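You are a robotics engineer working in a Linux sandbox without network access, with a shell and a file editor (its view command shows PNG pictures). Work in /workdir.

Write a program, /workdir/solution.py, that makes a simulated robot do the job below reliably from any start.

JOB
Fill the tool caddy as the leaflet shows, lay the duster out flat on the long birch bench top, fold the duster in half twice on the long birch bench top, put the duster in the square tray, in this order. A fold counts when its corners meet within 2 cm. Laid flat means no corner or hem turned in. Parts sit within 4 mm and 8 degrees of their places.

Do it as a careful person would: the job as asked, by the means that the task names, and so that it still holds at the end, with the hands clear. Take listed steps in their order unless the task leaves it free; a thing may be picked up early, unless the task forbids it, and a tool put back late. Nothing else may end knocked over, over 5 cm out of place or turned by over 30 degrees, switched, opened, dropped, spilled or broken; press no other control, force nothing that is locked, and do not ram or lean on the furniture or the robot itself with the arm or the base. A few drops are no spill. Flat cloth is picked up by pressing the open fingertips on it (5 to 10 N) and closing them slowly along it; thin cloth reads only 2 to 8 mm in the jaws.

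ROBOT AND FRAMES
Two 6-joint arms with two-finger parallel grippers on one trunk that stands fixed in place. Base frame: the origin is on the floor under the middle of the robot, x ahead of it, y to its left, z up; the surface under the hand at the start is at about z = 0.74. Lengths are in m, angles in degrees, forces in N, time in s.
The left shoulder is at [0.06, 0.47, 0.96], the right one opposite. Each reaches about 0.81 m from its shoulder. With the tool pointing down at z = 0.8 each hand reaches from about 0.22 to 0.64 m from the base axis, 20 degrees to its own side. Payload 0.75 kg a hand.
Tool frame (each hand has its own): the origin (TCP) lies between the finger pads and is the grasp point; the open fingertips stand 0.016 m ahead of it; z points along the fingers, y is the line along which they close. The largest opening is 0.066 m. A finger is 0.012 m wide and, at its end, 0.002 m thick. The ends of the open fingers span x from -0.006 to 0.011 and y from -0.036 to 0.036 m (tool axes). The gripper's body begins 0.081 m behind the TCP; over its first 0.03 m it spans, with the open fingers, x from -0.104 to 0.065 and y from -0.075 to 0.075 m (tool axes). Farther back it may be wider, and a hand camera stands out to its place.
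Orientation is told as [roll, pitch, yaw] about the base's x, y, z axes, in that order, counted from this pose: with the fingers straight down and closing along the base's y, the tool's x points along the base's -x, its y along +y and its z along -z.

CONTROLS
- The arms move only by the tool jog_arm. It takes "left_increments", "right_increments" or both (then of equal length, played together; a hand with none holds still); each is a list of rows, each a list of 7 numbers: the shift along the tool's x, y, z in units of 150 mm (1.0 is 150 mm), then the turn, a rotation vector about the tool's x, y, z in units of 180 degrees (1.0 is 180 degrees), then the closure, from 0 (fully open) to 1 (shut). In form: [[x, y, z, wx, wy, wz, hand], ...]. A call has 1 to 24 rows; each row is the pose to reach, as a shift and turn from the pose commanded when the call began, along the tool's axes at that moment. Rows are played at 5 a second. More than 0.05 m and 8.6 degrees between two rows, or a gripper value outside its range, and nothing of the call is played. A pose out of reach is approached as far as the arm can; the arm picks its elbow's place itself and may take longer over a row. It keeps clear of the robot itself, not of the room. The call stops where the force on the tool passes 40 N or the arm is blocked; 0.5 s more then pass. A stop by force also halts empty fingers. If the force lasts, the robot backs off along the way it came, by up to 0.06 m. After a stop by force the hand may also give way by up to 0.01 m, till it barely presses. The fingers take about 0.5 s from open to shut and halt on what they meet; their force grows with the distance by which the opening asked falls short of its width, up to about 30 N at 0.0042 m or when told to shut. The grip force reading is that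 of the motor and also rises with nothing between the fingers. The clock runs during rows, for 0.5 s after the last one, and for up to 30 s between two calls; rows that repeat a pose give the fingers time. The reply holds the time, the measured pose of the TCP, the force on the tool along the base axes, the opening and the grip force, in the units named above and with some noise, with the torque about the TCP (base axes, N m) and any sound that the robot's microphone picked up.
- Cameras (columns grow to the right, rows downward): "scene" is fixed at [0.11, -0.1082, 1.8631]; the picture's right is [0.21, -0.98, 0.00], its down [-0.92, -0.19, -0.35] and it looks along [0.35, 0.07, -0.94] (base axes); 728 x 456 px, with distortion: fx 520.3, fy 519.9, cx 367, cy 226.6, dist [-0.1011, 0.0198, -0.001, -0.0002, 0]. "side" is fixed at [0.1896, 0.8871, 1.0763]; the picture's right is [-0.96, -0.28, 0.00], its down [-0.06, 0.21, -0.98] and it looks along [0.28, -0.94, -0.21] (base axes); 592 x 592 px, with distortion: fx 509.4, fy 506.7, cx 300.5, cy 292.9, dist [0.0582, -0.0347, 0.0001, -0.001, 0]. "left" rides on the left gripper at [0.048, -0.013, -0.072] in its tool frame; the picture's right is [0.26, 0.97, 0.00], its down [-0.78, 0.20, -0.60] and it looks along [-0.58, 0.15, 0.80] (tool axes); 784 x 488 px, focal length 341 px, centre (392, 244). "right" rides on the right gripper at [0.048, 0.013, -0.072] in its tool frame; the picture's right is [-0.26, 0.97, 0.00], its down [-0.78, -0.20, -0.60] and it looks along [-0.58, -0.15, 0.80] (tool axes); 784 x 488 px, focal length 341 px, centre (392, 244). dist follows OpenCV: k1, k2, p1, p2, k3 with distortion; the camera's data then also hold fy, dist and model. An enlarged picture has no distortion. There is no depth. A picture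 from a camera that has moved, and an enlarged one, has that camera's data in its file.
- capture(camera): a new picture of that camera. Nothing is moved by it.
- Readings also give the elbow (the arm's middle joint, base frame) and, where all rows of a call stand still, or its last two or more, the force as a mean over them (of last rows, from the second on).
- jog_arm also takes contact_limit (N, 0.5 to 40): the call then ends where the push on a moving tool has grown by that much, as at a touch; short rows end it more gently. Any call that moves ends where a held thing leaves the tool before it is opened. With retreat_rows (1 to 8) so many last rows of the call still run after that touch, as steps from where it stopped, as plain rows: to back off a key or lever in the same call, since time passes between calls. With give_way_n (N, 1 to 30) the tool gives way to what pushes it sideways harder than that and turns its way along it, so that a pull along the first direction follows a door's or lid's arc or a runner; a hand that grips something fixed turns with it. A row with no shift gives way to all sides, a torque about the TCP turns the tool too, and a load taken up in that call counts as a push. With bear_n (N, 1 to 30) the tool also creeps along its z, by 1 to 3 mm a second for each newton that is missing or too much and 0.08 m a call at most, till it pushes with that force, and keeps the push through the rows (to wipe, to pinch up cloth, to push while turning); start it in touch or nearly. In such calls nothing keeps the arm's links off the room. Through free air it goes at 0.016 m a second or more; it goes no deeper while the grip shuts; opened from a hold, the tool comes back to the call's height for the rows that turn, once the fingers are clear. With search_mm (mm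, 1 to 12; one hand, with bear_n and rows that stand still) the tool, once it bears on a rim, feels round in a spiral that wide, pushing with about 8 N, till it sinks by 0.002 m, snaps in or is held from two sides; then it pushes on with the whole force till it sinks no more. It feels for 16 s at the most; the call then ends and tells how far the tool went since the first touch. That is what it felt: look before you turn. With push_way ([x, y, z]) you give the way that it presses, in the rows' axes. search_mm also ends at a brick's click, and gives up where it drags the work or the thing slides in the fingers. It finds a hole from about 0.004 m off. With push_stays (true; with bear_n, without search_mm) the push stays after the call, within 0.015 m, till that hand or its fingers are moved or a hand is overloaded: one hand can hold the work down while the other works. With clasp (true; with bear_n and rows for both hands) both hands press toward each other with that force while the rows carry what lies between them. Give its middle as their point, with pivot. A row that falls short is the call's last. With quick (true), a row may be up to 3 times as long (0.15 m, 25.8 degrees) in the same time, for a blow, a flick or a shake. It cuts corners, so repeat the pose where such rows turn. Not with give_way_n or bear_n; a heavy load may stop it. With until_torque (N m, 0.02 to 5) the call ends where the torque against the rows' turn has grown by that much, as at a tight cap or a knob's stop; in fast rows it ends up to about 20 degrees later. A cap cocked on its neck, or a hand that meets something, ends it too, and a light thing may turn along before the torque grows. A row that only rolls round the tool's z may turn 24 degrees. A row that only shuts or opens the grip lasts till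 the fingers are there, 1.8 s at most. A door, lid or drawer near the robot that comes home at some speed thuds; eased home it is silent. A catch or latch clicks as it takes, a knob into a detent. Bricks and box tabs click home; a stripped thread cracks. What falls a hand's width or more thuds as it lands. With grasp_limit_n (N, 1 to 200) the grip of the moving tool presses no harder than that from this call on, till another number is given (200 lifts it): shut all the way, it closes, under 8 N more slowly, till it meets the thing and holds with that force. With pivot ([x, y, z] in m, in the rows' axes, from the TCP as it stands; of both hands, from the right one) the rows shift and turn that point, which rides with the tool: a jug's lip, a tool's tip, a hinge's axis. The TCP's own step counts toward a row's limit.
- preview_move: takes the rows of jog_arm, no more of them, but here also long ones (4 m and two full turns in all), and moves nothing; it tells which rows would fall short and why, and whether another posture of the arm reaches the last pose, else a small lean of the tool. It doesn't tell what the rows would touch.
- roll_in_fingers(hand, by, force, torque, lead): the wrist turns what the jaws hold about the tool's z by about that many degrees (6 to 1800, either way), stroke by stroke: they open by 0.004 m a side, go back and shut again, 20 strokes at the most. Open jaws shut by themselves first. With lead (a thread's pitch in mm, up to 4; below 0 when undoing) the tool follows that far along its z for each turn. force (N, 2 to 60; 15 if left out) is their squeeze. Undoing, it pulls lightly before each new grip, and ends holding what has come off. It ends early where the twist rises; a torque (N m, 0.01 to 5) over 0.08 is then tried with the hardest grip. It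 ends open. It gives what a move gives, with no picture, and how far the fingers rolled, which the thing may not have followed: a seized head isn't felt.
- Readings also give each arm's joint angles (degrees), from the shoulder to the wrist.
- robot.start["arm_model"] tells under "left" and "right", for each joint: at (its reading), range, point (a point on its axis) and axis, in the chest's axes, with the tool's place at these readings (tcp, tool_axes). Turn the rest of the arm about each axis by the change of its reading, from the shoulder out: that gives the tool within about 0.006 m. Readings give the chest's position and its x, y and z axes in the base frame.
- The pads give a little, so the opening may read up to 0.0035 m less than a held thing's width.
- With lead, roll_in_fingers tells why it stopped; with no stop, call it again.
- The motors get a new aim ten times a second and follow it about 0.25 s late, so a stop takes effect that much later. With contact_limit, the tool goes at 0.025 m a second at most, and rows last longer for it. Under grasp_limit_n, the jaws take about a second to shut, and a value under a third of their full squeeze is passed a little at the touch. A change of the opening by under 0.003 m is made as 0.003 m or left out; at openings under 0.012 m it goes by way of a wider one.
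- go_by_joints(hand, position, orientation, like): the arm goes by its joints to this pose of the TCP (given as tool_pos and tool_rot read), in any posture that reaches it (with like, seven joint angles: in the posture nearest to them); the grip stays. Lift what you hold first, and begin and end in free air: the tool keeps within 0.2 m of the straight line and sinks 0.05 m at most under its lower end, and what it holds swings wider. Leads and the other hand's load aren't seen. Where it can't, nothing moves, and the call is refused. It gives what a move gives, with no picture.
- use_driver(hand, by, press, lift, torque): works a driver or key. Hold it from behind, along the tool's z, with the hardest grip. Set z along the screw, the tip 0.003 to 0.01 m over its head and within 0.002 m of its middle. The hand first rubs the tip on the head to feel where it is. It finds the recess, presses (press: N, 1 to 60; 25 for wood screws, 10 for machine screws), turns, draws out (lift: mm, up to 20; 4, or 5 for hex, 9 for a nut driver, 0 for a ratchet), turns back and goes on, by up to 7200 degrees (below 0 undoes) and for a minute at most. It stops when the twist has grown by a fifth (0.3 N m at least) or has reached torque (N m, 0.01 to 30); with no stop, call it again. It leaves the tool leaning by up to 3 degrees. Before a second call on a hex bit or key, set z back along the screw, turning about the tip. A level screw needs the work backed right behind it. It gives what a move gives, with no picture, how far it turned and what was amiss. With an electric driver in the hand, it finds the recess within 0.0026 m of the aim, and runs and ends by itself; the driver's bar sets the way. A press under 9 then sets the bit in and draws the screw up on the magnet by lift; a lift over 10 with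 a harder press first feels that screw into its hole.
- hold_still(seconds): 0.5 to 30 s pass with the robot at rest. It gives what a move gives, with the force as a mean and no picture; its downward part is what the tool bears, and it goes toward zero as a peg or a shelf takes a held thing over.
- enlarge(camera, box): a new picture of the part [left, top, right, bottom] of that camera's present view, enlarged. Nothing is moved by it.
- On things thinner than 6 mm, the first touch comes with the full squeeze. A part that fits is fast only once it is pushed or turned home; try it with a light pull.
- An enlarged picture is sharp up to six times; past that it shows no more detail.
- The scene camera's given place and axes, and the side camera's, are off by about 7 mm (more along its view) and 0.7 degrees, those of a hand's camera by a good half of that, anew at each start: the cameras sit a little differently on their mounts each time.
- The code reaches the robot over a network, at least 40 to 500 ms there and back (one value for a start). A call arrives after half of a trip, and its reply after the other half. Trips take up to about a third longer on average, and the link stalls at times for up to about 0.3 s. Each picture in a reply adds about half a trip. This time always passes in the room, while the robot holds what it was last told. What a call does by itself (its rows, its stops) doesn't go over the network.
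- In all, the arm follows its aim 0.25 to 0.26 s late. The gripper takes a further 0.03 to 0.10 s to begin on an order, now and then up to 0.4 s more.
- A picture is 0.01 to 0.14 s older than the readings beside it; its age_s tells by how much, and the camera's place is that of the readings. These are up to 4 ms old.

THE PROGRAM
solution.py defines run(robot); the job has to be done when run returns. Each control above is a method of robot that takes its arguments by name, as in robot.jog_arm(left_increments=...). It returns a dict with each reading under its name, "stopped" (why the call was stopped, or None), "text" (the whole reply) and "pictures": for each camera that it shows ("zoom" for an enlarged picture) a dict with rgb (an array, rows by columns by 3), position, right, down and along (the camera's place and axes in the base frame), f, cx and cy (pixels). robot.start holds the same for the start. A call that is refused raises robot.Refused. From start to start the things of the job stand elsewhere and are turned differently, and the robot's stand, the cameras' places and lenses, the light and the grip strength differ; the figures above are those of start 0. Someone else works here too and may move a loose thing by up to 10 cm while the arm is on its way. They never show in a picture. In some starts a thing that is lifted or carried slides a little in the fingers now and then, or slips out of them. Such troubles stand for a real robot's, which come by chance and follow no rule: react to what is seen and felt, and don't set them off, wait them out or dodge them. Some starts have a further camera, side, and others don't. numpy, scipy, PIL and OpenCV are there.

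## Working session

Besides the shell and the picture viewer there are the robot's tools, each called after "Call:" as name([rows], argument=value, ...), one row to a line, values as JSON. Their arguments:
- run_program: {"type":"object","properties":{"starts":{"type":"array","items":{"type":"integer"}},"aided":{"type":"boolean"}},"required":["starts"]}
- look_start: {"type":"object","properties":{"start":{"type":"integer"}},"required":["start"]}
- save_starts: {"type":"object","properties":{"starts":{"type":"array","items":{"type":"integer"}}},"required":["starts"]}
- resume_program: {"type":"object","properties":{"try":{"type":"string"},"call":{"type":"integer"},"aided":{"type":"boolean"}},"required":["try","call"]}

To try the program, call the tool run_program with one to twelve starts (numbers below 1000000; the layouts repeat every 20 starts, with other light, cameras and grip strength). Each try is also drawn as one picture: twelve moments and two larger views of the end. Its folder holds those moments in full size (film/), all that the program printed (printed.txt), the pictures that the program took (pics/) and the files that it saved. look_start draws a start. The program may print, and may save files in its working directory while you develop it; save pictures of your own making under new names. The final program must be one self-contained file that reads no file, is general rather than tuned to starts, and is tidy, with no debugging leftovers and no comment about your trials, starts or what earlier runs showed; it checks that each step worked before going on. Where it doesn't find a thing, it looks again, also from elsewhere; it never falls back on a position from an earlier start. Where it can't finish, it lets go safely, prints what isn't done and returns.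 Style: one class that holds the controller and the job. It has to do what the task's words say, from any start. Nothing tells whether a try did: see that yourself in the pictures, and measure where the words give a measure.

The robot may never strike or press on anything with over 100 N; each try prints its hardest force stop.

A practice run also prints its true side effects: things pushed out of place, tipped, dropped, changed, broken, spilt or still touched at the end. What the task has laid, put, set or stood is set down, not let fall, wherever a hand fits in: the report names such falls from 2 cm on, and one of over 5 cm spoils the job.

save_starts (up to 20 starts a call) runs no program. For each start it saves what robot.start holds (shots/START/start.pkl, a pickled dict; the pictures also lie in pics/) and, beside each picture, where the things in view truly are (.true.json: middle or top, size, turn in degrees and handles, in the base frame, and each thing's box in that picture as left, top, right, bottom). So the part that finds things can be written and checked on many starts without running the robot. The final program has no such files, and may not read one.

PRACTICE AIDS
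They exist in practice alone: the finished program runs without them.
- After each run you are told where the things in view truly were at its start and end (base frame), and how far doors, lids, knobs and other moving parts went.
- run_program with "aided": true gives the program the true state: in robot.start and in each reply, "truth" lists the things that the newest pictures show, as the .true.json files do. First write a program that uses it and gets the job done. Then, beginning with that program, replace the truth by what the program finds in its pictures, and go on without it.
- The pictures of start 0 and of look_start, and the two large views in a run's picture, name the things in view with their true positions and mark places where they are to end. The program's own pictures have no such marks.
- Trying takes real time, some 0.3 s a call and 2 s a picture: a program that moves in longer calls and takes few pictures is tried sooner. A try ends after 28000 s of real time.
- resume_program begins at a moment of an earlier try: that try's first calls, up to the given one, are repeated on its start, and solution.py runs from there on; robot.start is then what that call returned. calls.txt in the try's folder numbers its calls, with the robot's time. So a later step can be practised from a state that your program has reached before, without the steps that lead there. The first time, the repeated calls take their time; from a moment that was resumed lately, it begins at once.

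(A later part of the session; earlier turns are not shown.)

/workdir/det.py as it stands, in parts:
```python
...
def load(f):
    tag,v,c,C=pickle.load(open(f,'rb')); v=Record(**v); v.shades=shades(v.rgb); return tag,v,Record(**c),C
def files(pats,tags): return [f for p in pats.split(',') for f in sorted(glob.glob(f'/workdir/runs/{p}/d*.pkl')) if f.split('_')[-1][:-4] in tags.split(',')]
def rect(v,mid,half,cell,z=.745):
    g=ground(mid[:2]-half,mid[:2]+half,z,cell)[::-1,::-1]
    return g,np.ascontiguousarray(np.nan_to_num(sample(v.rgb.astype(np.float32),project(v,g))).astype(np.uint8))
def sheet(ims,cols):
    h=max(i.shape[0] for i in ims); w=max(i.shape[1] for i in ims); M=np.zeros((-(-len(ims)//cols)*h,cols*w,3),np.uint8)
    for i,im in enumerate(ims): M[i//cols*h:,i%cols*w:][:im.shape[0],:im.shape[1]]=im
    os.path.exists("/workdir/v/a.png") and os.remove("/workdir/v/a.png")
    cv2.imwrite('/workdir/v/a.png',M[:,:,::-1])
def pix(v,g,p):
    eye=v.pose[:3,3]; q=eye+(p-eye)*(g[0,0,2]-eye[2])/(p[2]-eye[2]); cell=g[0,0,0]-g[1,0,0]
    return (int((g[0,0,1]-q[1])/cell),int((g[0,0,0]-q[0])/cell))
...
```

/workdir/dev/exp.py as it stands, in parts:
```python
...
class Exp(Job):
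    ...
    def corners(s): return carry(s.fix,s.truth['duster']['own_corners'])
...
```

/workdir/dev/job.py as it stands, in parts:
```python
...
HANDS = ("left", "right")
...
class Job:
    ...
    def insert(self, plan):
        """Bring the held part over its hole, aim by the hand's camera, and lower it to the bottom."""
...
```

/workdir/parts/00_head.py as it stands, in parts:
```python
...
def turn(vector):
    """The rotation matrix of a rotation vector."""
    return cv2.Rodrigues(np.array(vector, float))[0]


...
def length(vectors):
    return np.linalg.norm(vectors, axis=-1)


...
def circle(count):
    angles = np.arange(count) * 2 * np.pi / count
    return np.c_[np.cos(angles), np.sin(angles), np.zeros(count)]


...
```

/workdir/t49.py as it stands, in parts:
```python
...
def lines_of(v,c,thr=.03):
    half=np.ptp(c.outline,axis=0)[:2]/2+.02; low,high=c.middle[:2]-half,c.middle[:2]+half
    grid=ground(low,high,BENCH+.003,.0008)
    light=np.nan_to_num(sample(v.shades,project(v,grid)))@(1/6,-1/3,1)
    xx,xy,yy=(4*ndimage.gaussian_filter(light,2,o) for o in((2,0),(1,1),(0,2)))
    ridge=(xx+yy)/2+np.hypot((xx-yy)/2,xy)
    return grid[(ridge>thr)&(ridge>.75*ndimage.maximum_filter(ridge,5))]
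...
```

```bash
cd /workdir; cat t49.py; python t49.py '07[67]_*' across,away 2>&1 | tail -3; sed -n 1,60p parts/40_caddy.py; grep -n "def prepare" -A28 parts/*.py
```

```text
import sys; sys.path.insert(0,'/workdir/dev')
from det import *
from scipy import ndimage
def lines_of(v,c,thr=.03):
    half=np.ptp(c.outline,axis=0)[:2]/2+.02; low,high=c.middle[:2]-half,c.middle[:2]+half
    grid=ground(low,high,BENCH+.003,.0008)
    light=np.nan_to_num(sample(v.shades,project(v,grid)))@(1/6,-1/3,1)
    xx,xy,yy=(4*ndimage.gaussian_filter(light,2,o) for o in((2,0),(1,1),(0,2)))
    ridge=(xx+yy)/2+np.hypot((xx-yy)/2,xy)
    return grid[(ridge>thr)&(ridge>.75*ndimage.maximum_filter(ridge,5))]
if __name__=='__main__':
  for f in files(sys.argv[1],sys.argv[2]):
    tag,v,c,C=load(f)
    if abs(c.share-.485)>.06: continue
    D=length(C[:,None]-C)+np.eye(4); e=D.min(1).max()
    out=[]
    for thr in(.03,.015):
        L=lines_of(v,c,thr); ins=((c.corners[3]-L)@turn(c.yaw*UP)*CORNERS[3])[:,:2]
        k=(ins[:,0]>.02)&(ins[:,0]<.12)&(ins[:,1]>.02)&(ins[:,1]<.27)
        out+=[len(np.unique(np.round(ins[k,1]/.005)))*5, int(np.percentile(ins[k,0],90)*1000) if k.any() else 0]
    if out[2]>30 or e>.03: print(f.split('runs/')[1][:-4],round(e*1000),out)
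077_start157/d524_fold_away 65 [135, 55, 165, 68]
077_start159/d472_fold_away 23 [0, 0, 40, 89]
077_start181/d341_fold_away 17 [60, 26, 80, 26]

    # ---- Filling the caddy ----

    def floor(self, points):
        """The height of the caddy, the board or the bench under points."""
        return np.select([(np.abs(carry(np.linalg.inv(pose), points)[..., :2]) < size[:2] / 2).all(-1)
                          for pose, size in ((self.caddy, CADDY), (self.board, BOARD + 0.01))],
                         [CADDY_TOP, BOARD_TOP], BENCH)

    def gripper(self, width):
        """Points on the outside of the gripper, in the tool's frame."""
        fingers = [(x, side * (width / 2 + out), FINGERTIP - back)
                   for back in np.linspace(0, 0.07, 9) for side in (-1, 1)
                   for x in np.linspace(-0.004 - 0.35 * back, 0.007 + 0.3 * back, 3)
                   for out in (0, 0.001 + 0.36 * back)]
        gap = product([0], np.linspace(-width / 2, width / 2, 7), [FINGERTIP])
        rail = product((-0.024, 0.034), np.linspace(-0.08, 0.08, 9), (-0.068, -0.1))
        camera = product((0.04, 0.07), (-0.027, 0, 0.027), (-0.066, -0.098))
        motor = product((-0.12, -0.09, -0.06), (-0.025, 0, 0.025), (-0.09, -0.14))
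        wrist = [0.055 * spoke - back * UP for spoke in circle(8) for back in (0.15, 0.24)]
        return np.array([*fingers, *gap, *rail, *camera, *motor, *wrist])

    def clearance(self, points, name=None, berth=0.0):
        """How far sets of points stay from all on the bench but the named part, with a berth round the tray."""
        caddy, board, tray = (carry(np.linalg.inv(pose), points) for pose in (self.caddy, self.board, self.tray))
        heights = points[..., 2]
        gaps = [np.maximum((np.abs(caddy[..., :2]) - CADDY[:2] / 2).max(-1), heights - CADDY_TOP + 0.003),
                np.maximum((np.abs(board[..., :2]) - BOARD[:2] / 2).max(-1), heights - BOARD_TOP + 0.003),
                np.maximum(np.abs(np.abs(tray[..., :2]).max(-1) - 0.111) - 0.005 - berth,
                           heights - BENCH - TRAY[2]),
                heights - BENCH + 0.012, 0.165 - caddy[..., 0],
                np.maximum(points[..., 0] - STAND[0], heights - STAND[1])]
        for other, pose in self.parts.items():
            for height, radius, material in PARTS[other] * (other != name):
                middle = carry(pose, height * UP)
                gaps.append(np.maximum(
                    length(points[..., :2] - middle[:2]) - radius * (1.3 if material == "cream" else 1),
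                    points[..., 2] - middle[2] - radius * length(pose[2, :2])))
        return np.min(gaps, axis=(0, -1))

    def best_stance(self, hand, name, poses, width):
        """Of some tool poses, the one that is most easily reached from above, and its cost."""
        easy = [(min(self.slack(hand, pose, shifted(pose, 0.07 * UP)), 0.25), pose) for pose in poses]
        easy = [(slack, pose) for slack, pose in easy if slack > 0.0]
        if not easy:
            return np.inf, None
        points = self.gripper(width)
        room = self.clearance(np.array([carry(pose, points) for _, pose in easy]), name)
        costs = [np.inf if gap < 0.001 else 4 * max(0.0, 1 - gap / 0.014) ** 2 + 2 * (1 - slack / 0.25) ** 2
                 + 0.1 * self.inverse(hand, pose)[5] ** 2 for gap, (slack, pose) in zip(room, easy)]
        return min(costs), easy[np.argmin(costs)][1]

    def plan_transfer(self, name, goals, leans):
        """The best hand and grip for taking a part from where it is to one of some poses."""
        part, radius = self.parts[name], self.shapes[name].radius
        spins = [spin(angle * DEGREE) for angle in range(0, 360, 90 if name == "dropper" else 15)]
        lying = part[2, 2] < 0.7
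        plans = []
        for hand, lean, drop in product(HANDS, np.array(leans) * DEGREE, (0.014, 0.004) if lying else [0]):
            grip = frame((GRIP_HEIGHT - drop) * UP, pointing(0, lean))
parts/20_camera.py:277:    def prepare(self):
parts/20_camera.py-278-        """Calibrate arms and cameras on the caddy, once more if it was moved meanwhile."""
parts/20_camera.py-279-        for left in (2, 1, 0):
parts/20_camera.py-280-            self.park(*HANDS)
parts/20_camera.py-281-            self.sightings = [self.find_caddy()]
parts/20_camera.py-282-            self.adjust()
parts/20_camera.py-283-            self.find_board()
parts/20_camera.py-284-            try:
parts/20_camera.py-285-                for hand in HANDS:
parts/20_camera.py-286-                    self.calibrate(hand)
parts/20_camera.py-287-                    self.park(hand)
parts/20_camera.py-288-            except RuntimeError:
parts/20_camera.py-289-                if not left:
parts/20_camera.py-290-                    raise
parts/20_camera.py-291-                continue
parts/20_camera.py-292-            if not self.follow_caddy():
parts/20_camera.py-293-                break
parts/20_camera.py-294-        self.find_board()
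parts/20_camera.py-295-        self.find_tray()
```

```bash
cd /workdir; cat > t53.py <<'E'
# packets with dark lines overlaid
import sys; sys.path.insert(0,'/workdir/dev')
from t49 import *
ims=[]
for f in files(sys.argv[1],sys.argv[2]):
    tag,v,c,C=load(f)
    if abs(c.share-.25)>.045 or tag=='fold_away': continue
    e=length(C[:,None]-C).max()*1000
    g,t=rect(v,c.middle,np.array([.1,.11]),.0008); t0=t.copy()
    L=lines_of(v,c,float(sys.argv[3])); ins=((c.corners[3]-L)@turn(c.yaw*UP)*CORNERS[3])[:,:2]
    for p in L:
        q=pix(v,g,p+[0,0,.002])
        if 0<=q[1]<t.shape[0] and 0<=q[0]<t.shape[1]: t[q[1],q[0]]=(0,0,255)
    for i,p in enumerate(C): q=pix(v,g,p); cv2.circle(t,q,2,(255,0,0),-1)
    k=(ins.min(1)>.03)&(ins.max(1)<.11)
    cv2.putText(t,f.split('start')[1].replace('/d',' ')[:7]+f' {tag[:3]} e{e:.0f} n{k.sum()}',(3,13),0,.45,(0,0,0),1,cv2.LINE_AA); ims.append(t)
sheet(ims,8)
E
python t53.py '07[67]_*' across,away 0.015
```

```text
(no output)
```

View /workdir/v/a.png

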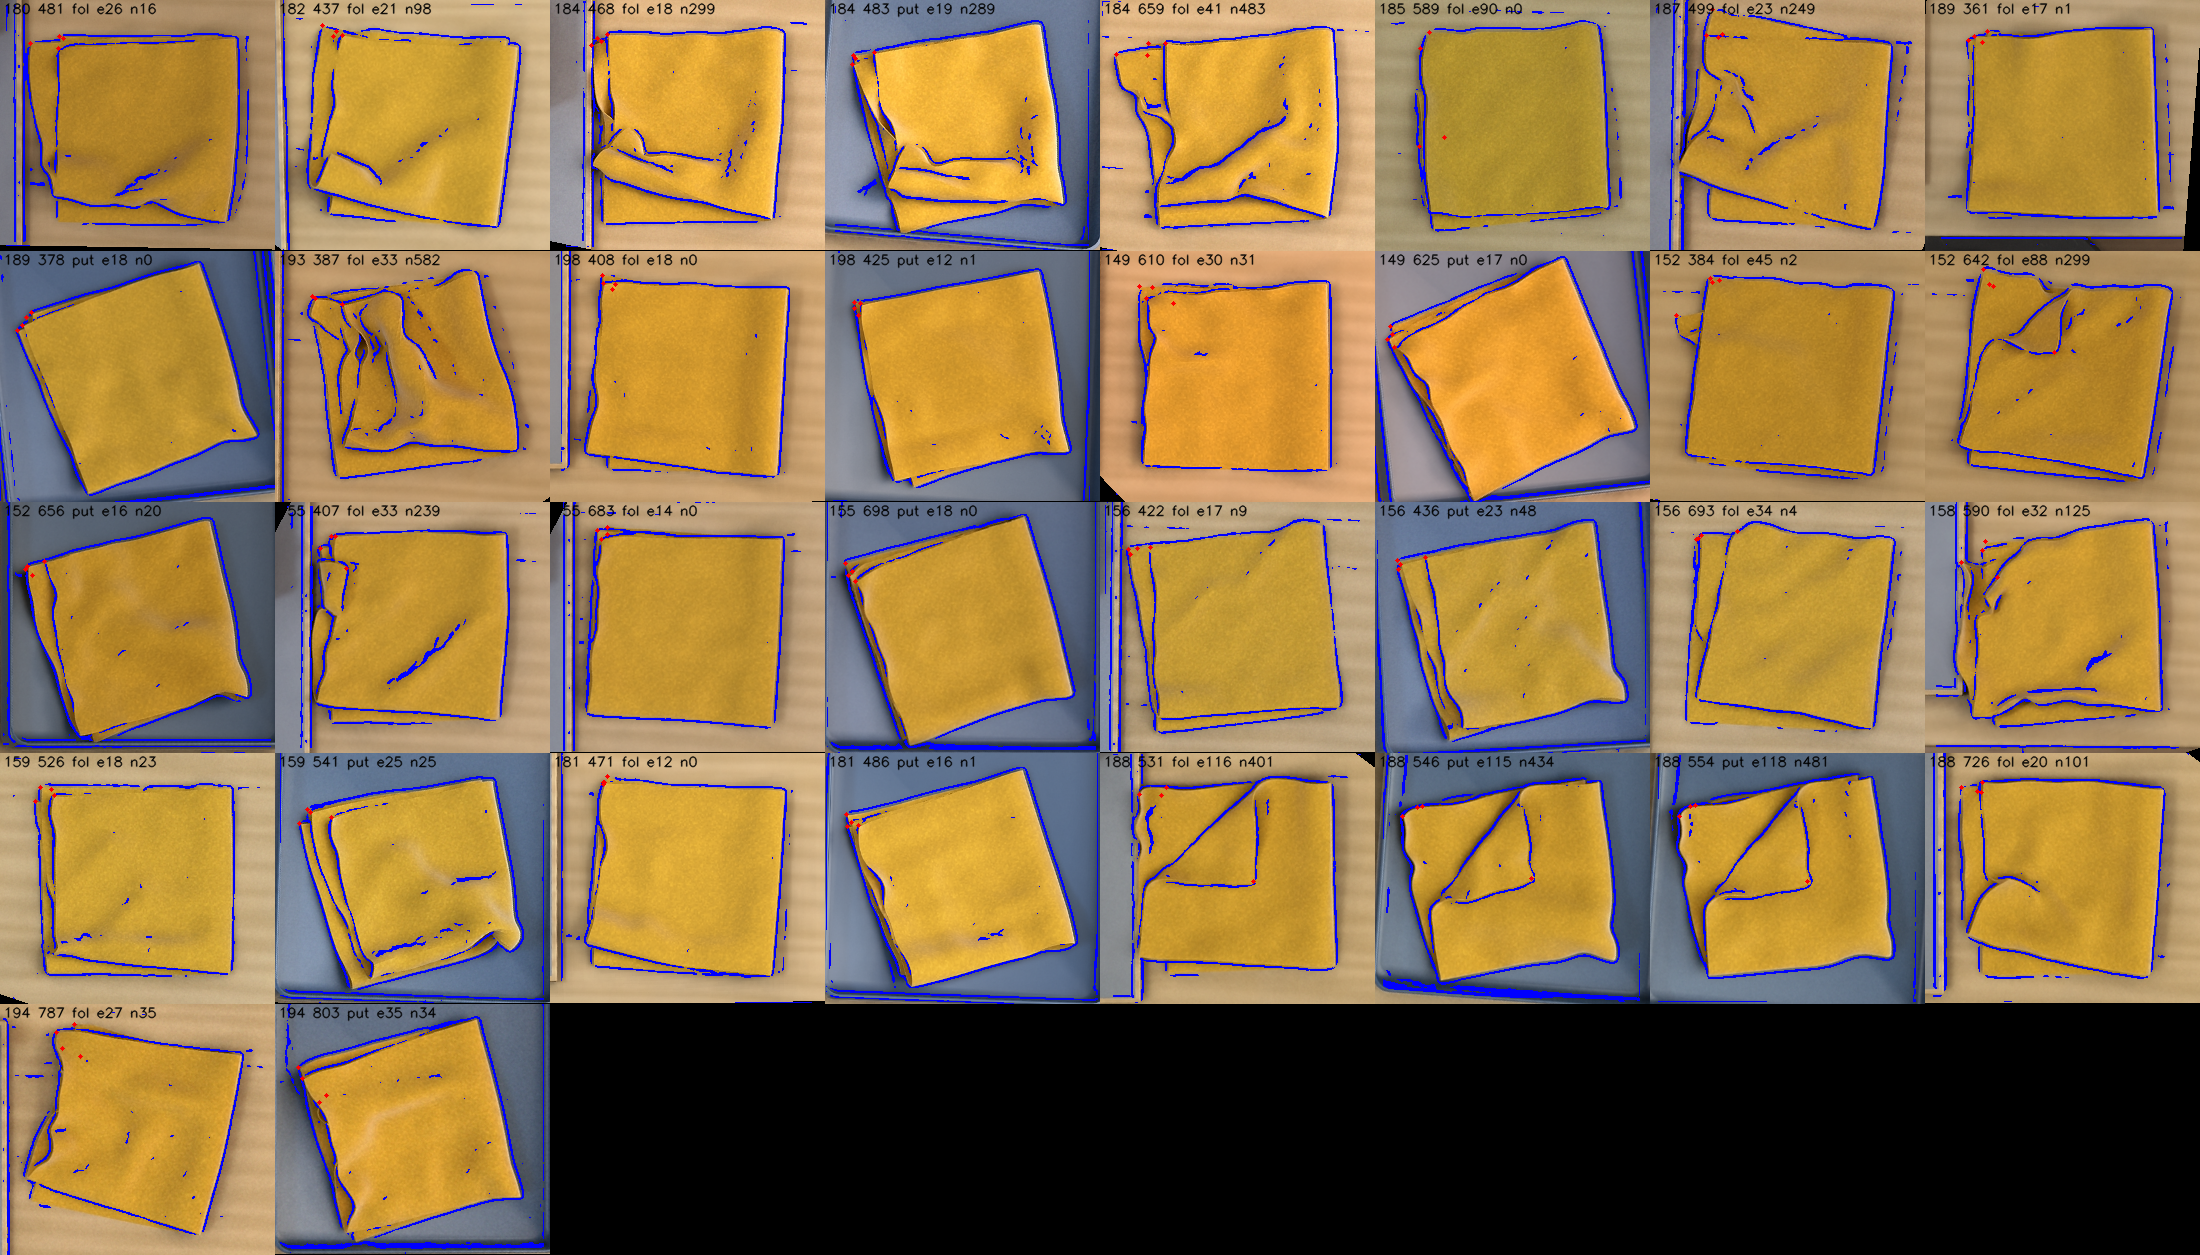

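```bash
cd /workdir; cat > t54.py <<'E'
# strips: true corner offsets against features
import sys; sys.path.insert(0,'/workdir/dev')
from t49 import *
rows=[]
for f in files(sys.argv[1],'away'):
    tag,v,c,C=load(f)
    if tag!='fold_away' or abs(c.share-.485)>.05: continue
    L=lines_of(v,c); A=turn(c.yaw*UP)
    for own in (3,2):
        I=((c.corners[own]-C)@A*CORNERS[own])[:,:2]; k=np.argsort(length(I))[:2]; k=k[np.argsort(C[k,2])]
        e=length(C[k[0]]-C[k[1]])*1000
        ins=((c.corners[own]-L)@A*CORNERS[own])[:,:2]
        i=(ins-(0,.004)).min(1)[ins.max(1)<.04].max(initial=0)
        end=c.sides[3 if own==3 else 1]
        rows.append((e,f"{f.split('runs/')[1].replace('_start',' ')[:12]} {own} e {e:3.0f} low {(I[k[0]]*1000).round().astype(int)} up {(I[k[1]]*1000).round().astype(int)} end {end*1000:.0f} gap {c.gaps[own]*1000:.0f} inset {i*1000:.0f} far {c.sides[2]*1000:.0f} near {c.sides[0]*1000:.0f} sh {c.share:.3f} ng {c.gaps[3-own]*1000:.0f}"))
for r in sorted(rows): print(r[1])
E
python t54.py '07[4567]_*' | awk '{print}' | sed 's/  */ /g' | cut -c1-125 | head -130; sed -i 's/float(sys.argv\[3\])); ins/float(sys.argv[3])); ins/' t53.py
```

```text
077 188/d486 2 e 2 low [1 3] up [3 2] end 150 gap 4 inset 0 far 288 near 293 sh 0.483 ng 4
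076 193/d345 3 e 3 low [-1 2] up [1 4] end 147 gap 4 inset 3 far 291 near 301 sh 0.483 ng 5
076 187/d463 3 e 4 low [4 6] up [1 8] end 150 gap 8 inset 3 far 296 near 302 sh 0.491 ng 5
077 156/d639 2 e 4 low [8 6] up [5 7] end 149 gap 5 inset 2 far 285 near 287 sh 0.468 ng 4
077 155/d359 2 e 4 low [4 6] up [1 7] end 149 gap 5 inset 4 far 294 near 299 sh 0.489 ng 5
076 184/d421 3 e 5 low [5 6] up [3 2] end 149 gap 3 inset 6 far 296 near 299 sh 0.486 ng 3
077 188/d672 3 e 5 low [4 4] up [3 0] end 151 gap 5 inset 2 far 299 near 293 sh 0.486 ng 5
077 157/d524 3 e 5 low [2 7] up [2 3] end 151 gap 3 inset 2 far 292 near 300 sh 0.457 ng 6
077 156/d639 3 e 5 low [4 0] up [5 1] end 148 gap 2 inset 4 far 285 near 287 sh 0.468 ng 6
077 152/d341 3 e 6 low [2 5] up [5 0] end 147 gap 5 inset 6 far 293 near 293 sh 0.479 ng 4
077 156/d368 3 e 7 low [1 9] up [4 3] end 149 gap 5 inset 3 far 298 near 300 sh 0.485 ng 4
077 181/d438 3 e 7 low [1 2] up [4 3] end 146 gap 3 inset 3 far 292 near 300 sh 0.474 ng 6
077 151/d611 3 e 7 low [7 4] up [3 1] end 146 gap 1 inset 5 far 289 near 298 sh 0.457 ng 6
076 182/d599 2 e 8 low [1 4] up [ 6 10] end 150 gap 4 inset 6 far 295 near 302 sh 0.483 ng 6
077 188/d486 3 e 8 low [-1 6] up [6 2] end 152 gap 5 inset 2 far 288 near 293 sh 0.483 ng 3
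076 180/d439 3 e 8 low [3 5] up [2 4] end 150 gap 5 inset 2 far 289 near 298 sh 0.479 ng 3
076 182/d390 3 e 8 low [2 2] up [6 2] end 148 gap 5 inset 3 far 292 near 301 sh 0.478 ng 5
077 152/d596 2 e 8 low [4 3] up [ 1 10] end 152 gap 7 inset 4 far 287 near 300 sh 0.478 ng 5
076 193/d345 2 e 8 low [9 1] up [1 2] end 147 gap 4 inset 0 far 291 near 301 sh 0.483 ng 5
077 152/d596 3 e 9 low [3 3] up [ 8 10] end 149 gap 6 inset 7 far 287 near 300 sh 0.478 ng 4
076 187/d393 3 e 9 low [4 5] up [10 2] end 140 gap 8 inset 19 far 292 near 297 sh 0.467 ng 11
077 156/d368 2 e 9 low [2 5] up [11 1] end 147 gap 6 inset 0 far 298 near 300 sh 0.485 ng 6
076 189/d325 2 e 9 low [ 4 -1] up [0 8] end 150 gap 5 inset 2 far 293 near 297 sh 0.482 ng 3
077 152/d341 2 e 9 low [5 0] up [1 8] end 149 gap 6 inset 2 far 293 near 293 sh 0.479 ng 3
076 191/d740 3 e 10 low [3 3] up [11 2] end 134 gap 6 inset 8 far 297 near 301 sh 0.451 ng 4
077 155/d649 2 e 10 low [2 6] up [12 4] end 150 gap 6 inset 1 far 296 near 302 sh 0.490 ng 5
077 151/d433 2 e 10 low [4 2] up [ 8 10] end 135 gap 6 inset 10 far 295 near 304 sh 0.472 ng 6
076 191/d740 2 e 11 low [8 5] up [1 9] end 145 gap 8 inset 2 far 297 near 301 sh 0.451 ng 4
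077 181/d341 3 e 11 low [9 3] up [2 5] end 149 gap 4 inset 3 far 295 near 306 sh 0.473 ng 5
077 194/d734 2 e 11 low [4 4] up [ 5 15] end 148 gap 5 inset 7 far 293 near 298 sh 0.482 ng 3
076 198/d368 3 e 12 low [1 2] up [7 3] end 147 gap 5 inset 5 far 297 near 301 sh 0.487 ng 4
077 151/d519 3 e 12 low [11 6] up [ 3 14] end 147 gap 11 inset 11 far 303 near 301 sh 0.474 ng 4
077 181/d438 2 e 12 low [10 3] up [2 8] end 144 gap 6 inset 3 far 292 near 300 sh 0.474 ng 5
076 180/d670 3 e 12 low [ 0 10] up [4 3] end 150 gap 6 inset 4 far 297 near 300 sh 0.485 ng 6
076 184/d421 2 e 12 low [10 3] up [4 6] end 149 gap 5 inset 4 far 296 near 299 sh 0.486 ng 3
077 158/d542 3 e 12 low [8 2] up [-1 10] end 149 gap 8 inset 6 far 295 near 299 sh 0.484 ng 5
076 180/d439 2 e 13 low [-1 7] up [11 3] end 146 gap 5 inset 4 far 289 near 298 sh 0.479 ng 5
076 187/d463 2 e 13 low [9 1] up [0 5] end 150 gap 5 inset 1 far 296 near 302 sh 0.491 ng 6
077 155/d649 3 e 14 low [1 3] up [10 5] end 149 gap 4 inset 6 far 296 near 302 sh 0.490 ng 3
076 184/d610 2 e 14 low [1 7] up [13 1] end 149 gap 7 inset 3 far 289 near 299 sh 0.475 ng 6
077 149/d577 2 e 14 low [ 2 14] up [9 3] end 149 gap 7 inset 6 far 296 near 296 sh 0.480 ng 4
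076 189/d325 3 e 14 low [9 2] up [ 0 10] end 149 gap 7 inset 3 far 293 near 297 sh 0.482 ng 5
076 184/d610 3 e 15 low [2 3] up [13 2] end 147 gap 5 inset 9 far 289 near 299 sh 0.475 ng 4
077 155/d359 3 e 15 low [5 7] up [13 -1] end 151 gap 8 inset 4 far 294 near 299 sh 0.489 ng 3
076 198/d368 2 e 15 low [12 1] up [1 9] end 150 gap 7 inset 5 far 297 near 301 sh 0.487 ng 5
076 182/d390 2 e 16 low [10 4] up [ 3 10] end 147 gap 4 inset 4 far 292 near 301 sh 0.478 ng 4
077 188/d672 2 e 17 low [4 2] up [5 9] end 148 gap 6 inset 5 far 299 near 293 sh 0.486 ng 4
077 151/d611 2 e 17 low [10 1] up [ 1 13] end 139 gap 10 inset 6 far 289 near 298 sh 0.457 ng 5
077 181/d341 2 e 17 low [1 6] up [18 5] end 139 gap 6 inset 23 far 295 near 306 sh 0.473 ng 6
076 182/d729 2 e 17 low [9 4] up [ 3 18] end 149 gap 10 inset 8 far 297 near 308 sh 0.481 ng 7
077 158/d542 2 e 18 low [16 1] up [3 9] end 148 gap 9 inset 3 far 295 near 299 sh 0.484 ng 5
076 187/d393 2 e 19 low [11 1] up [ 3 10] end 148 gap 11 inset 4 far 292 near 297 sh 0.467 ng 5
077 149/d577 3 e 20 low [4 3] up [17 18] end 148 gap 6 inset 3 far 296 near 296 sh 0.480 ng 4
077 159/d472 2 e 21 low [ 2 11] up [20 1] end 147 gap 10 inset 5 far 296 near 296 sh 0.480 ng 2
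076 180/d670 2 e 22 low [ 2 15] up [18 0] end 149 gap 15 inset 8 far 297 near 300 sh 0.485 ng 4
077 151/d433 3 e 22 low [5 2] up [19 4] end 147 gap 7 inset 10 far 295 near 304 sh 0.472 ng 3
077 159/d472 3 e 23 low [1 8] up [16 2] end 147 gap 8 inset 12 far 296 near 296 sh 0.480 ng 5
077 151/d519 2 e 25 low [21 1] up [ 1 16] end 150 gap 16 inset 11 far 303 near 301 sh 0.474 ng 6
077 194/d734 3 e 25 low [3 2] up [24 14] end 147 gap 5 inset 15 far 293 near 298 sh 0.482 ng 5
076 182/d729 3 e 29 low [ 1 17] up [27 7] end 155 gap 17 inset 16 far 297 near 308 sh 0.481 ng 5
076 182/d599 3 e 29 low [ 3 12] up [31 9] end 149 gap 13 inset 10 far 295 near 302 sh 0.483 ng 4
076 183/d667 2 e 32 low [ 3 16] up [30 3] end 151 gap 14 inset 24 far 306 near 300 sh 0.485 ng 4
076 183/d667 3 e 47 low [23 1] up [ 1 43] end 151 gap 22 inset 26 far 306 near 300 sh 0.485 ng 6
077 157/d524 2 e 65 low [14 -1] up [-6 61] end 137 gap 13 inset 26 far 292 near 300 sh 0.457 ng 11
076 185/d541 2 e 73 low [4 6] up [76 5] end 146 gap 7 inset 8 far 285 near 300 sh 0.468 ng 4
076 185/d541 3 e 78 low [2 7] up [79 24] end 147 gap 7 inset 4 far 285 near 300 sh 0.468 ng 4
```

```bash
cd /workdir; cat > t55.py <<'E'
import sys; sys.path.insert(0,'/workdir/dev')
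from t49 import *
rows=[]
for f in files(sys.argv[1],sys.argv[2] if len(sys.argv)>2 else 'across,away'):
    tag,v,c,C=load(f)
    if abs(c.share-.25)>.045 or tag=='fold_away': continue
    e=length(C[:,None]-C).max()*1000; e2=length((C[:,None]-C)[...,:2]).max()*1000
    L=lines_of(v,c); A=turn(c.yaw*UP); ins=((c.corners[[3,0]]-L[:,None])@A*CORNERS[[3,0]])[...,:2]
    i=(ins.min(-1)*(ins.max(-1)<.04)).max(0,initial=0)*1000
    I=ins[:,0]; n=((I.min(1)>.03)&(I.max(1)<.1)).sum()
    T=((c.corners[3]-C)@A*CORNERS[3])[np.argsort(C[:,2]),:2]
    rows.append((tag,e,f"{f.split('runs/')[1].replace('_start',' ')[1:12]} {tag[:3]} e {e:.0f}/{e2:.0f} s {' '.join('%.0f'%x for x in c.sides*1000)} g {' '.join('%.0f'%x for x in c.gaps*1000)} in {i[0]:.0f} {i[1]:.0f} n {n} | "+' '.join('%.0f,%.0f'%tuple(x) for x in T*1000)))
for r in sorted(rows): print(r[2])
E
python t55.py '07[34567]_*'
```

```text
73 167/d377 fol e 10/10 s 154 151 154 153 g 6 6 5 7 in 12 12 n 0 | 9,7 6,7 2,13 5,3
77 181/d471 fol e 12/7 s 153 152 150 152 g 7 4 3 5 in 5 14 n 0 | 5,4 1,7 7,4 8,5
77 155/d683 fol e 14/11 s 154 152 152 152 g 5 4 5 6 in 9 2 n 0 | 1,8 7,9 11,4 5,0
73 168/d429 fol e 16/10 s 149 155 149 151 g 3 5 4 5 in 10 17 n 0 | 4,3 6,-0 6,5 7,10
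76 189/d361 fol e 17/17 s 152 151 147 147 g 5 3 4 6 in 5 3 n 0 | 8,12 6,1 -1,16 3,6
73 142/d438 fol e 17/16 s 152 155 155 151 g 5 4 3 9 in 16 15 n 0 | 3,7 11,1 -0,13 6,17
77 156/d422 fol e 17/17 s 151 154 157 152 g 4 5 5 3 in 19 11 n 0 | 3,9 7,4 3,2 4,19
76 198/d408 fol e 18/14 s 153 152 150 154 g 11 3 2 3 in 6 9 n 0 | 7,12 1,2 12,11 10,4
76 184/d468 fol e 18/14 s 147 154 152 153 g 8 6 3 7 in 15 30 n 128 | 11,1 8,9 6,6 6,14
77 159/d526 fol e 18/16 s 152 152 157 152 g 4 4 4 5 in 14 15 n 0 | 4,12 14,-1 4,3 13,13
77 188/d726 fol e 20/19 s 153 157 164 158 g 14 7 6 8 in 21 25 n 95 | 10,18 6,2 9,15 1,20
73 163/d575 fol e 21/17 s 152 152 153 151 g 4 5 5 8 in 13 16 n 0 | 2,5 8,10 15,9 18,11
73 163/d784 fol e 21/16 s 149 156 159 149 g 6 13 6 11 in 20 26 n 0 | 0,10 12,11 8,16 17,7
76 182/d437 fol e 21/16 s 156 152 162 152 g 20 6 6 6 in 18 17 n 0 | 4,17 0,6 9,15 10,19
73 161/d805 fol e 22/22 s 151 154 156 148 g 4 3 4 9 in 16 13 n 14 | 12,0 15,22 10,2 1,16
76 187/d499 fol e 23/23 s 164 155 153 166 g 29 6 6 6 in 5 27 n 41 | 18,17 20,14 -1,7 21,6
73 173/d861 fol e 23/23 s 151 154 153 150 g 8 5 4 8 in 8 12 n 0 | 1,23 3,10 6,8 10,2
73 161/d667 fol e 25/25 s 149 152 155 154 g 3 4 3 7 in 19 23 n 0 | 2,11 6,1 15,1 4,23
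76 180/d481 fol e 26/26 s 152 152 169 151 g 12 8 5 8 in 26 19 n 0 | 6,4 3,30 1,27 11,26
77 194/d787 fol e 27/27 s 151 152 152 150 g 10 7 5 11 in 9 16 n 0 | 3,13 27,22 13,-1 25,6
77 149/d610 fol e 30/30 s 152 150 151 149 g 6 3 4 4 in 12 3 n 0 | 17,28 4,11 3,1 13,6
77 158/d590 fol e 32/31 s 160 154 157 150 g 15 4 3 19 in 31 23 n 16 | 7,21 0,25 30,32 19,6
77 155/d407 fol e 33/27 s 156 153 151 151 g 16 8 6 11 in 24 13 n 0 | 3,10 12,1 3,13 28,21
76 193/d387 fol e 33/29 s 151 152 140 149 g 4 6 6 5 in 39 22 n 400 | 1,5 3,7 5,9 15,30
77 156/d693 fol e 34/34 s 149 157 159 163 g 3 4 4 13 in 26 17 n 0 | 16,2 7,35 15,3 14,5
73 160/d725 fol e 36/36 s 151 154 157 150 g 6 4 4 10 in 23 29 n 0 | 2,16 10,2 14,37 16,20
76 184/d659 fol e 41/39 s 146 153 173 151 g 5 11 3 7 in 39 31 n 274 | 0,28 7,2 11,26 5,41
77 152/d384 fol e 45/45 s 152 154 169 153 g 8 5 3 24 in 22 6 n 0 | 34,0 5,27 4,33 3,25
77 152/d642 fol e 88/87 s 151 158 154 157 g 11 6 3 5 in 4 13 n 237 | 11,11 12,14 6,5 68,67
76 185/d589 fol e 90/90 s 148 155 148 160 g 6 6 5 12 in 9 13 n 0 | 86,20 92,-0 3,14 15,6
77 188/d531 fol e 116/114 s 158 155 156 153 g 12 4 7 4 in 3 13 n 375 | 8,19 2,23 78,92 5,4
73 167/d754 fol e 117/117 s 151 156 150 147 g 3 8 3 4 in 38 36 n 744 | 2,3 16,2 56,107 60,58
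76 198/d425 put e 12/10 s 144 144 151 149 g 9 2 5 4 in 4 5 n 0 | 3,0 -1,-0 10,1 2,1
73 167/d394 put e 14/14 s 144 146 149 147 g 4 5 2 5 in 15 9 n 0 | 2,1 4,2 8,-1 3,12
77 152/d656 put e 16/16 s 142 144 152 149 g 10 3 3 6 in 21 6 n 0 | 5,2 11,5 4,13 6,-3
77 181/d486 put e 16/13 s 143 145 146 144 g 9 3 4 2 in 8 11 n 0 | -1,-1 7,-0 9,-4 12,3
77 149/d625 put e 17/17 s 143 149 151 154 g 4 2 5 6 in 13 5 n 0 | -1,4 5,2 7,-3 16,-2
76 189/d378 put e 18/18 s 145 147 153 150 g 5 1 4 9 in 5 3 n 0 | 1,9 8,-1 -2,14 5,4
77 155/d698 put e 18/15 s 143 148 147 152 g 5 5 4 3 in 11 4 n 0 | -1,-0 5,1 13,0 7,-4
73 173/d878 put e 18/18 s 147 144 152 148 g 8 3 4 6 in 9 12 n 0 | 1,9 3,-1 8,6 15,-3
76 184/d483 put e 19/16 s 139 145 149 146 g 6 4 3 4 in 16 24 n 135 | 4,1 1,-1 9,-3 5,12
73 168/d447 put e 20/18 s 147 144 151 146 g 5 4 3 5 in 17 17 n 0 | 3,1 7,-2 13,9 7,16
77 156/d436 put e 23/23 s 147 143 156 146 g 6 2 2 3 in 22 18 n 0 | -0,-1 6,-3 3,-1 2,20
73 161/d820 put e 24/24 s 151 142 158 145 g 6 2 3 8 in 23 21 n 0 | -0,3 14,-5 20,1 7,17
73 163/d591 put e 24/22 s 148 144 150 157 g 12 3 4 4 in 16 20 n 0 | -1,1 8,8 16,9 18,14
77 159/d541 put e 25/22 s 147 137 154 145 g 8 7 6 8 in 23 21 n 0 | 0,7 11,-3 5,5 13,19
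73 142/d453 put e 29/29 s 150 143 161 146 g 7 2 6 7 in 27 26 n 0 | 12,-3 -2,-2 1,24 2,12
77 194/d803 put e 35/31 s 141 146 146 147 g 7 2 4 5 in 8 11 n 0 | 1,-2 28,13 8,-5 30,1
77 188/d546 put e 115/114 s 152 143 159 141 g 9 5 5 9 in 3 7 n 376 | 1,14 1,18 68,95 4,-1
77 188/d554 put e 118/117 s 155 145 158 140 g 9 6 5 10 in 4 8 n 332 | 1,13 0,17 74,95 5,0
```

```bash
cd /workdir; cat t40.py | head -30; cat > t56.py <<'E'
import pickle,sys,glob,numpy as np
sys.path.insert(0,'/workdir/dev')
from job import *
from collections import defaultdict
T=defaultdict(float); N=defaultdict(int); R=defaultdict(int)
for d in sorted(glob.glob('runs/077_*'))[:4]:
    log=pickle.load(open(d+'/log.pkl','rb'))[0]; last=None
    for c,kw,r in log:
        if 'clock' not in r: continue
        if last and last['clock']>450:
            dt=r['clock']-last['clock']; k=c; n=0
            if c=='jog_arm':
                hs=[h for h in HANDS if h+'_increments' in kw]; n=len(kw[hs[0]+'_increments'])
                hold=any(min(r[h+'_gripper_width'],last[h+'_gripper_width'])<.008 and max(r[h+'_gripper_width'],last[h+'_gripper_width'])<.008 and kw[h+'_increments'][-1][6]>.99 for h in hs)
                z=[max(r[h+'_tool_pos'][2],last[h+'_tool_pos'][2]) for h in hs]
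                k='carry' if hold else 'travel' if max(z)>.84 else 'low%d'%min(n//6,2)
            T[k]+=dt; N[k]+=1; R[k]+=n
        last=r
S=sum(T.values())
for k in T: print(k,N[k],'%.0f%%'%(100*T[k]/S),'%.1f s/call'%(T[k]/N[k]),'%.1f rows'%(R[k]/N[k]))
print(S)
E
python t56.py; tail -n1 runs/077_*/out.txt | grep '^\[' | cut -c1-30; sed -n 1,60p parts/20_camera.py | grep -n "def " ; grep -n "def look_down" -A22 parts/20_camera.py; grep -n "def find_tray" -A32 parts/20_camera.py
```

```text
import sys,pickle; sys.path.insert(0,'/workdir/dev')
import numpy as np
np.set_printoptions(precision=3,suppress=True,linewidth=200)
log,views,keep=pickle.load(open(f'runs/{sys.argv[1]}/log.pkl','rb'))
a,b=int(sys.argv[2]),int(sys.argv[3])
for i,(c,kw,r) in list(enumerate(log,1))[a-1:b]:
    if 'left_tool_pos' not in r:
        d=[t for t in r.get('truth',[]) if t['name']=='duster']
        print(i,c,d and np.array(d[0]['own_corners']).round(2).tolist()); continue
    print(i,c[:3],*[f"{h[0]}{len(kw.get(h+'_increments',[]))} {np.array(r[h+'_tool_pos'])} w{r[h+'_gripper_width']*1000:.1f} F{np.linalg.norm(r[h+'_wrist_force']):.0f}" for h in('left','right')],(r['stopped'] or '')[:60])
    if len(sys.argv)>4: print('    ',r['left_joint angles'],r['right_joint angles'])
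carry 473 24% 2.3 s/call 7.7 rows
low0 200 7% 1.5 s/call 3.0 rows
travel 387 42% 5.0 s/call 18.8 rows
low1 163 7% 2.0 s/call 6.6 rows
low2 200 21% 4.8 s/call 16.7 rows
4601.899999999999
[789 1618s 2853r] SMOOTH 3 3
[774 1640s 2808r] hems [39.  6
[657 1540s 3042r] FAIL put_awa
[700 1589s 2953r] see 0.23 ope
[694 1503s 2897r] FAIL fold_ac
[632 1340s 2774r] hems [134.4 
[692 1450s 2737r] SMOOTH 3 3
[661 1488s 2857r] hems [314.4 
[697 1498s 2821r] hems [226.9 
[750 1847s 2802r] SMOOTH 2 2
[774 1673s 2856r] SMOOTH 3 3
[805 1882s 3277r] see 0.23 ope
3:    def view(self, camera, picture):
17:    def camera_pose(self, view):
25:    def look(self, hand):
28:    def look_down(self, low, high):
37:    def sights(self, low, high, growth=0.0):
50:    def search_caddy(self, view, low, high, yaws, leeway):
28:    def look_down(self, low, high):
29-        """An enlarged scene picture of the bench between two corners."""
30-        corners = [(x, y, z) for x in (low[0], high[0]) for y in (low[1], high[1])
31-                   for z in (BENCH, BENCH + 0.09)]
32-        size = self.scene.rgb.shape[1::-1]
33-        pixels = np.clip(project(self.scene, corners, self.camera_pose(self.scene)), 0, size)
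34-        box = np.r_[pixels.min(0), pixels.max(0)].astype(int).tolist()
35-        return self.view("scene", self.call("enlarge", camera="scene", box=box)["pictures"]["zoom"])
36-
37-    def sights(self, low, high, growth=0.0):
38-        """Pictures of a growing part of the bench, with its corners: three from above, then one from each hand."""
39-        middle = at_height(np.add(low, high) / 2, BENCH)
40-        for more in (0, growth, 3 * growth):
41-            corners = np.maximum(np.subtract(low, more), (STAND[0] + 0.05 if growth else 0, -1)), np.add(high, more)
42-            yield self.look_down(*corners), *corners
43-        for hand in HANDS:
44-            pose = self.viewpoint(hand, middle, pointing(self.outward(hand, middle), 15 * DEGREE), 0.38)
45-            self.travel({hand: self.eased(hand, pose)}, 0.97, 0.03)
46-            view = self.look(hand)
47-            self.park(hand)
48-            yield view, *corners
49-
50-    def search_caddy(self, view, low, high, yaws, leeway):
221:    def find_tray(self):
222-        self.park(*HANDS)
223-        for sight in self.sights((0.15, -0.85), (0.75, self.board[1, 3] - 0.15)):
224-            tray = self.find_rectangle(*sight, TRAY, BENCH + 0.02, np.arange(-45, 45, 1.5) * DEGREE)
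225-            if tray is not None:
226-                self.tray = tray
227-            if self.tray is not None:  # The duster may hide a tray that was seen before.
228-                return self.choose_ground()
229-        raise RuntimeError("the tray was not found")
230-
231-    def viewpoint(self, hand, target, axes, distance):
232-        """The tool pose with these axes from which its camera sees a target above the fingers."""
233-        sight = unit(np.array([-0.27, -0.12 * SIDE[hand], 0.95]))
234-        return frame(target - axes @ (distance * sight + HAND_CAMERA), axes)
235-
236-    def calibration_poses(self, hand, count):
237-        """Poses that see the caddy steeply from within reach and differ as much as they can."""
238-        middle = self.caddy[:3, 3]
239-        poses = [self.viewpoint(hand, middle, pointing(*DEGREE * np.array(angles)), distance)
240-                 for *angles, distance in product(SIDE[hand] * np.arange(-40, 121, 20),
241-                                                  range(-9, 45, 6), (-18, 0, 18), (0.21, 0.25, 0.3))]
242-        poses = [pose for pose in poses if pose[2, 3] > 0.895 and self.slack(hand, pose) > 0.03
243-                 and carry(pose, (-0.12, 0, -0.11))[0] < middle[0] + 0.16]
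244-        slants = np.arccos([unit(carry(pose, HAND_CAMERA) - middle)[2] for pose in poses])
245-        poses = [pose for pose, slant in zip(poses, slants)
246-                 if slant < max(40 * DEGREE, slants.min() + 14 * DEGREE)]
247-        joints = np.array([self.inverse(hand, pose) for pose in poses]) * [2, 2, 1, 2, 2, 0.7]
248-        chosen = [length(joints - joints.mean(0)).argmin()]
249-        while len(chosen) < min(count, len(poses)):
250-            chosen.append(length(joints[:, None] - joints[chosen]).min(1).argmax())
251-        chosen[1:7] = sorted(chosen[1:7], key=lambda index: joints[index, 5])
252-        return [poses[index] for index in chosen]
253-
```

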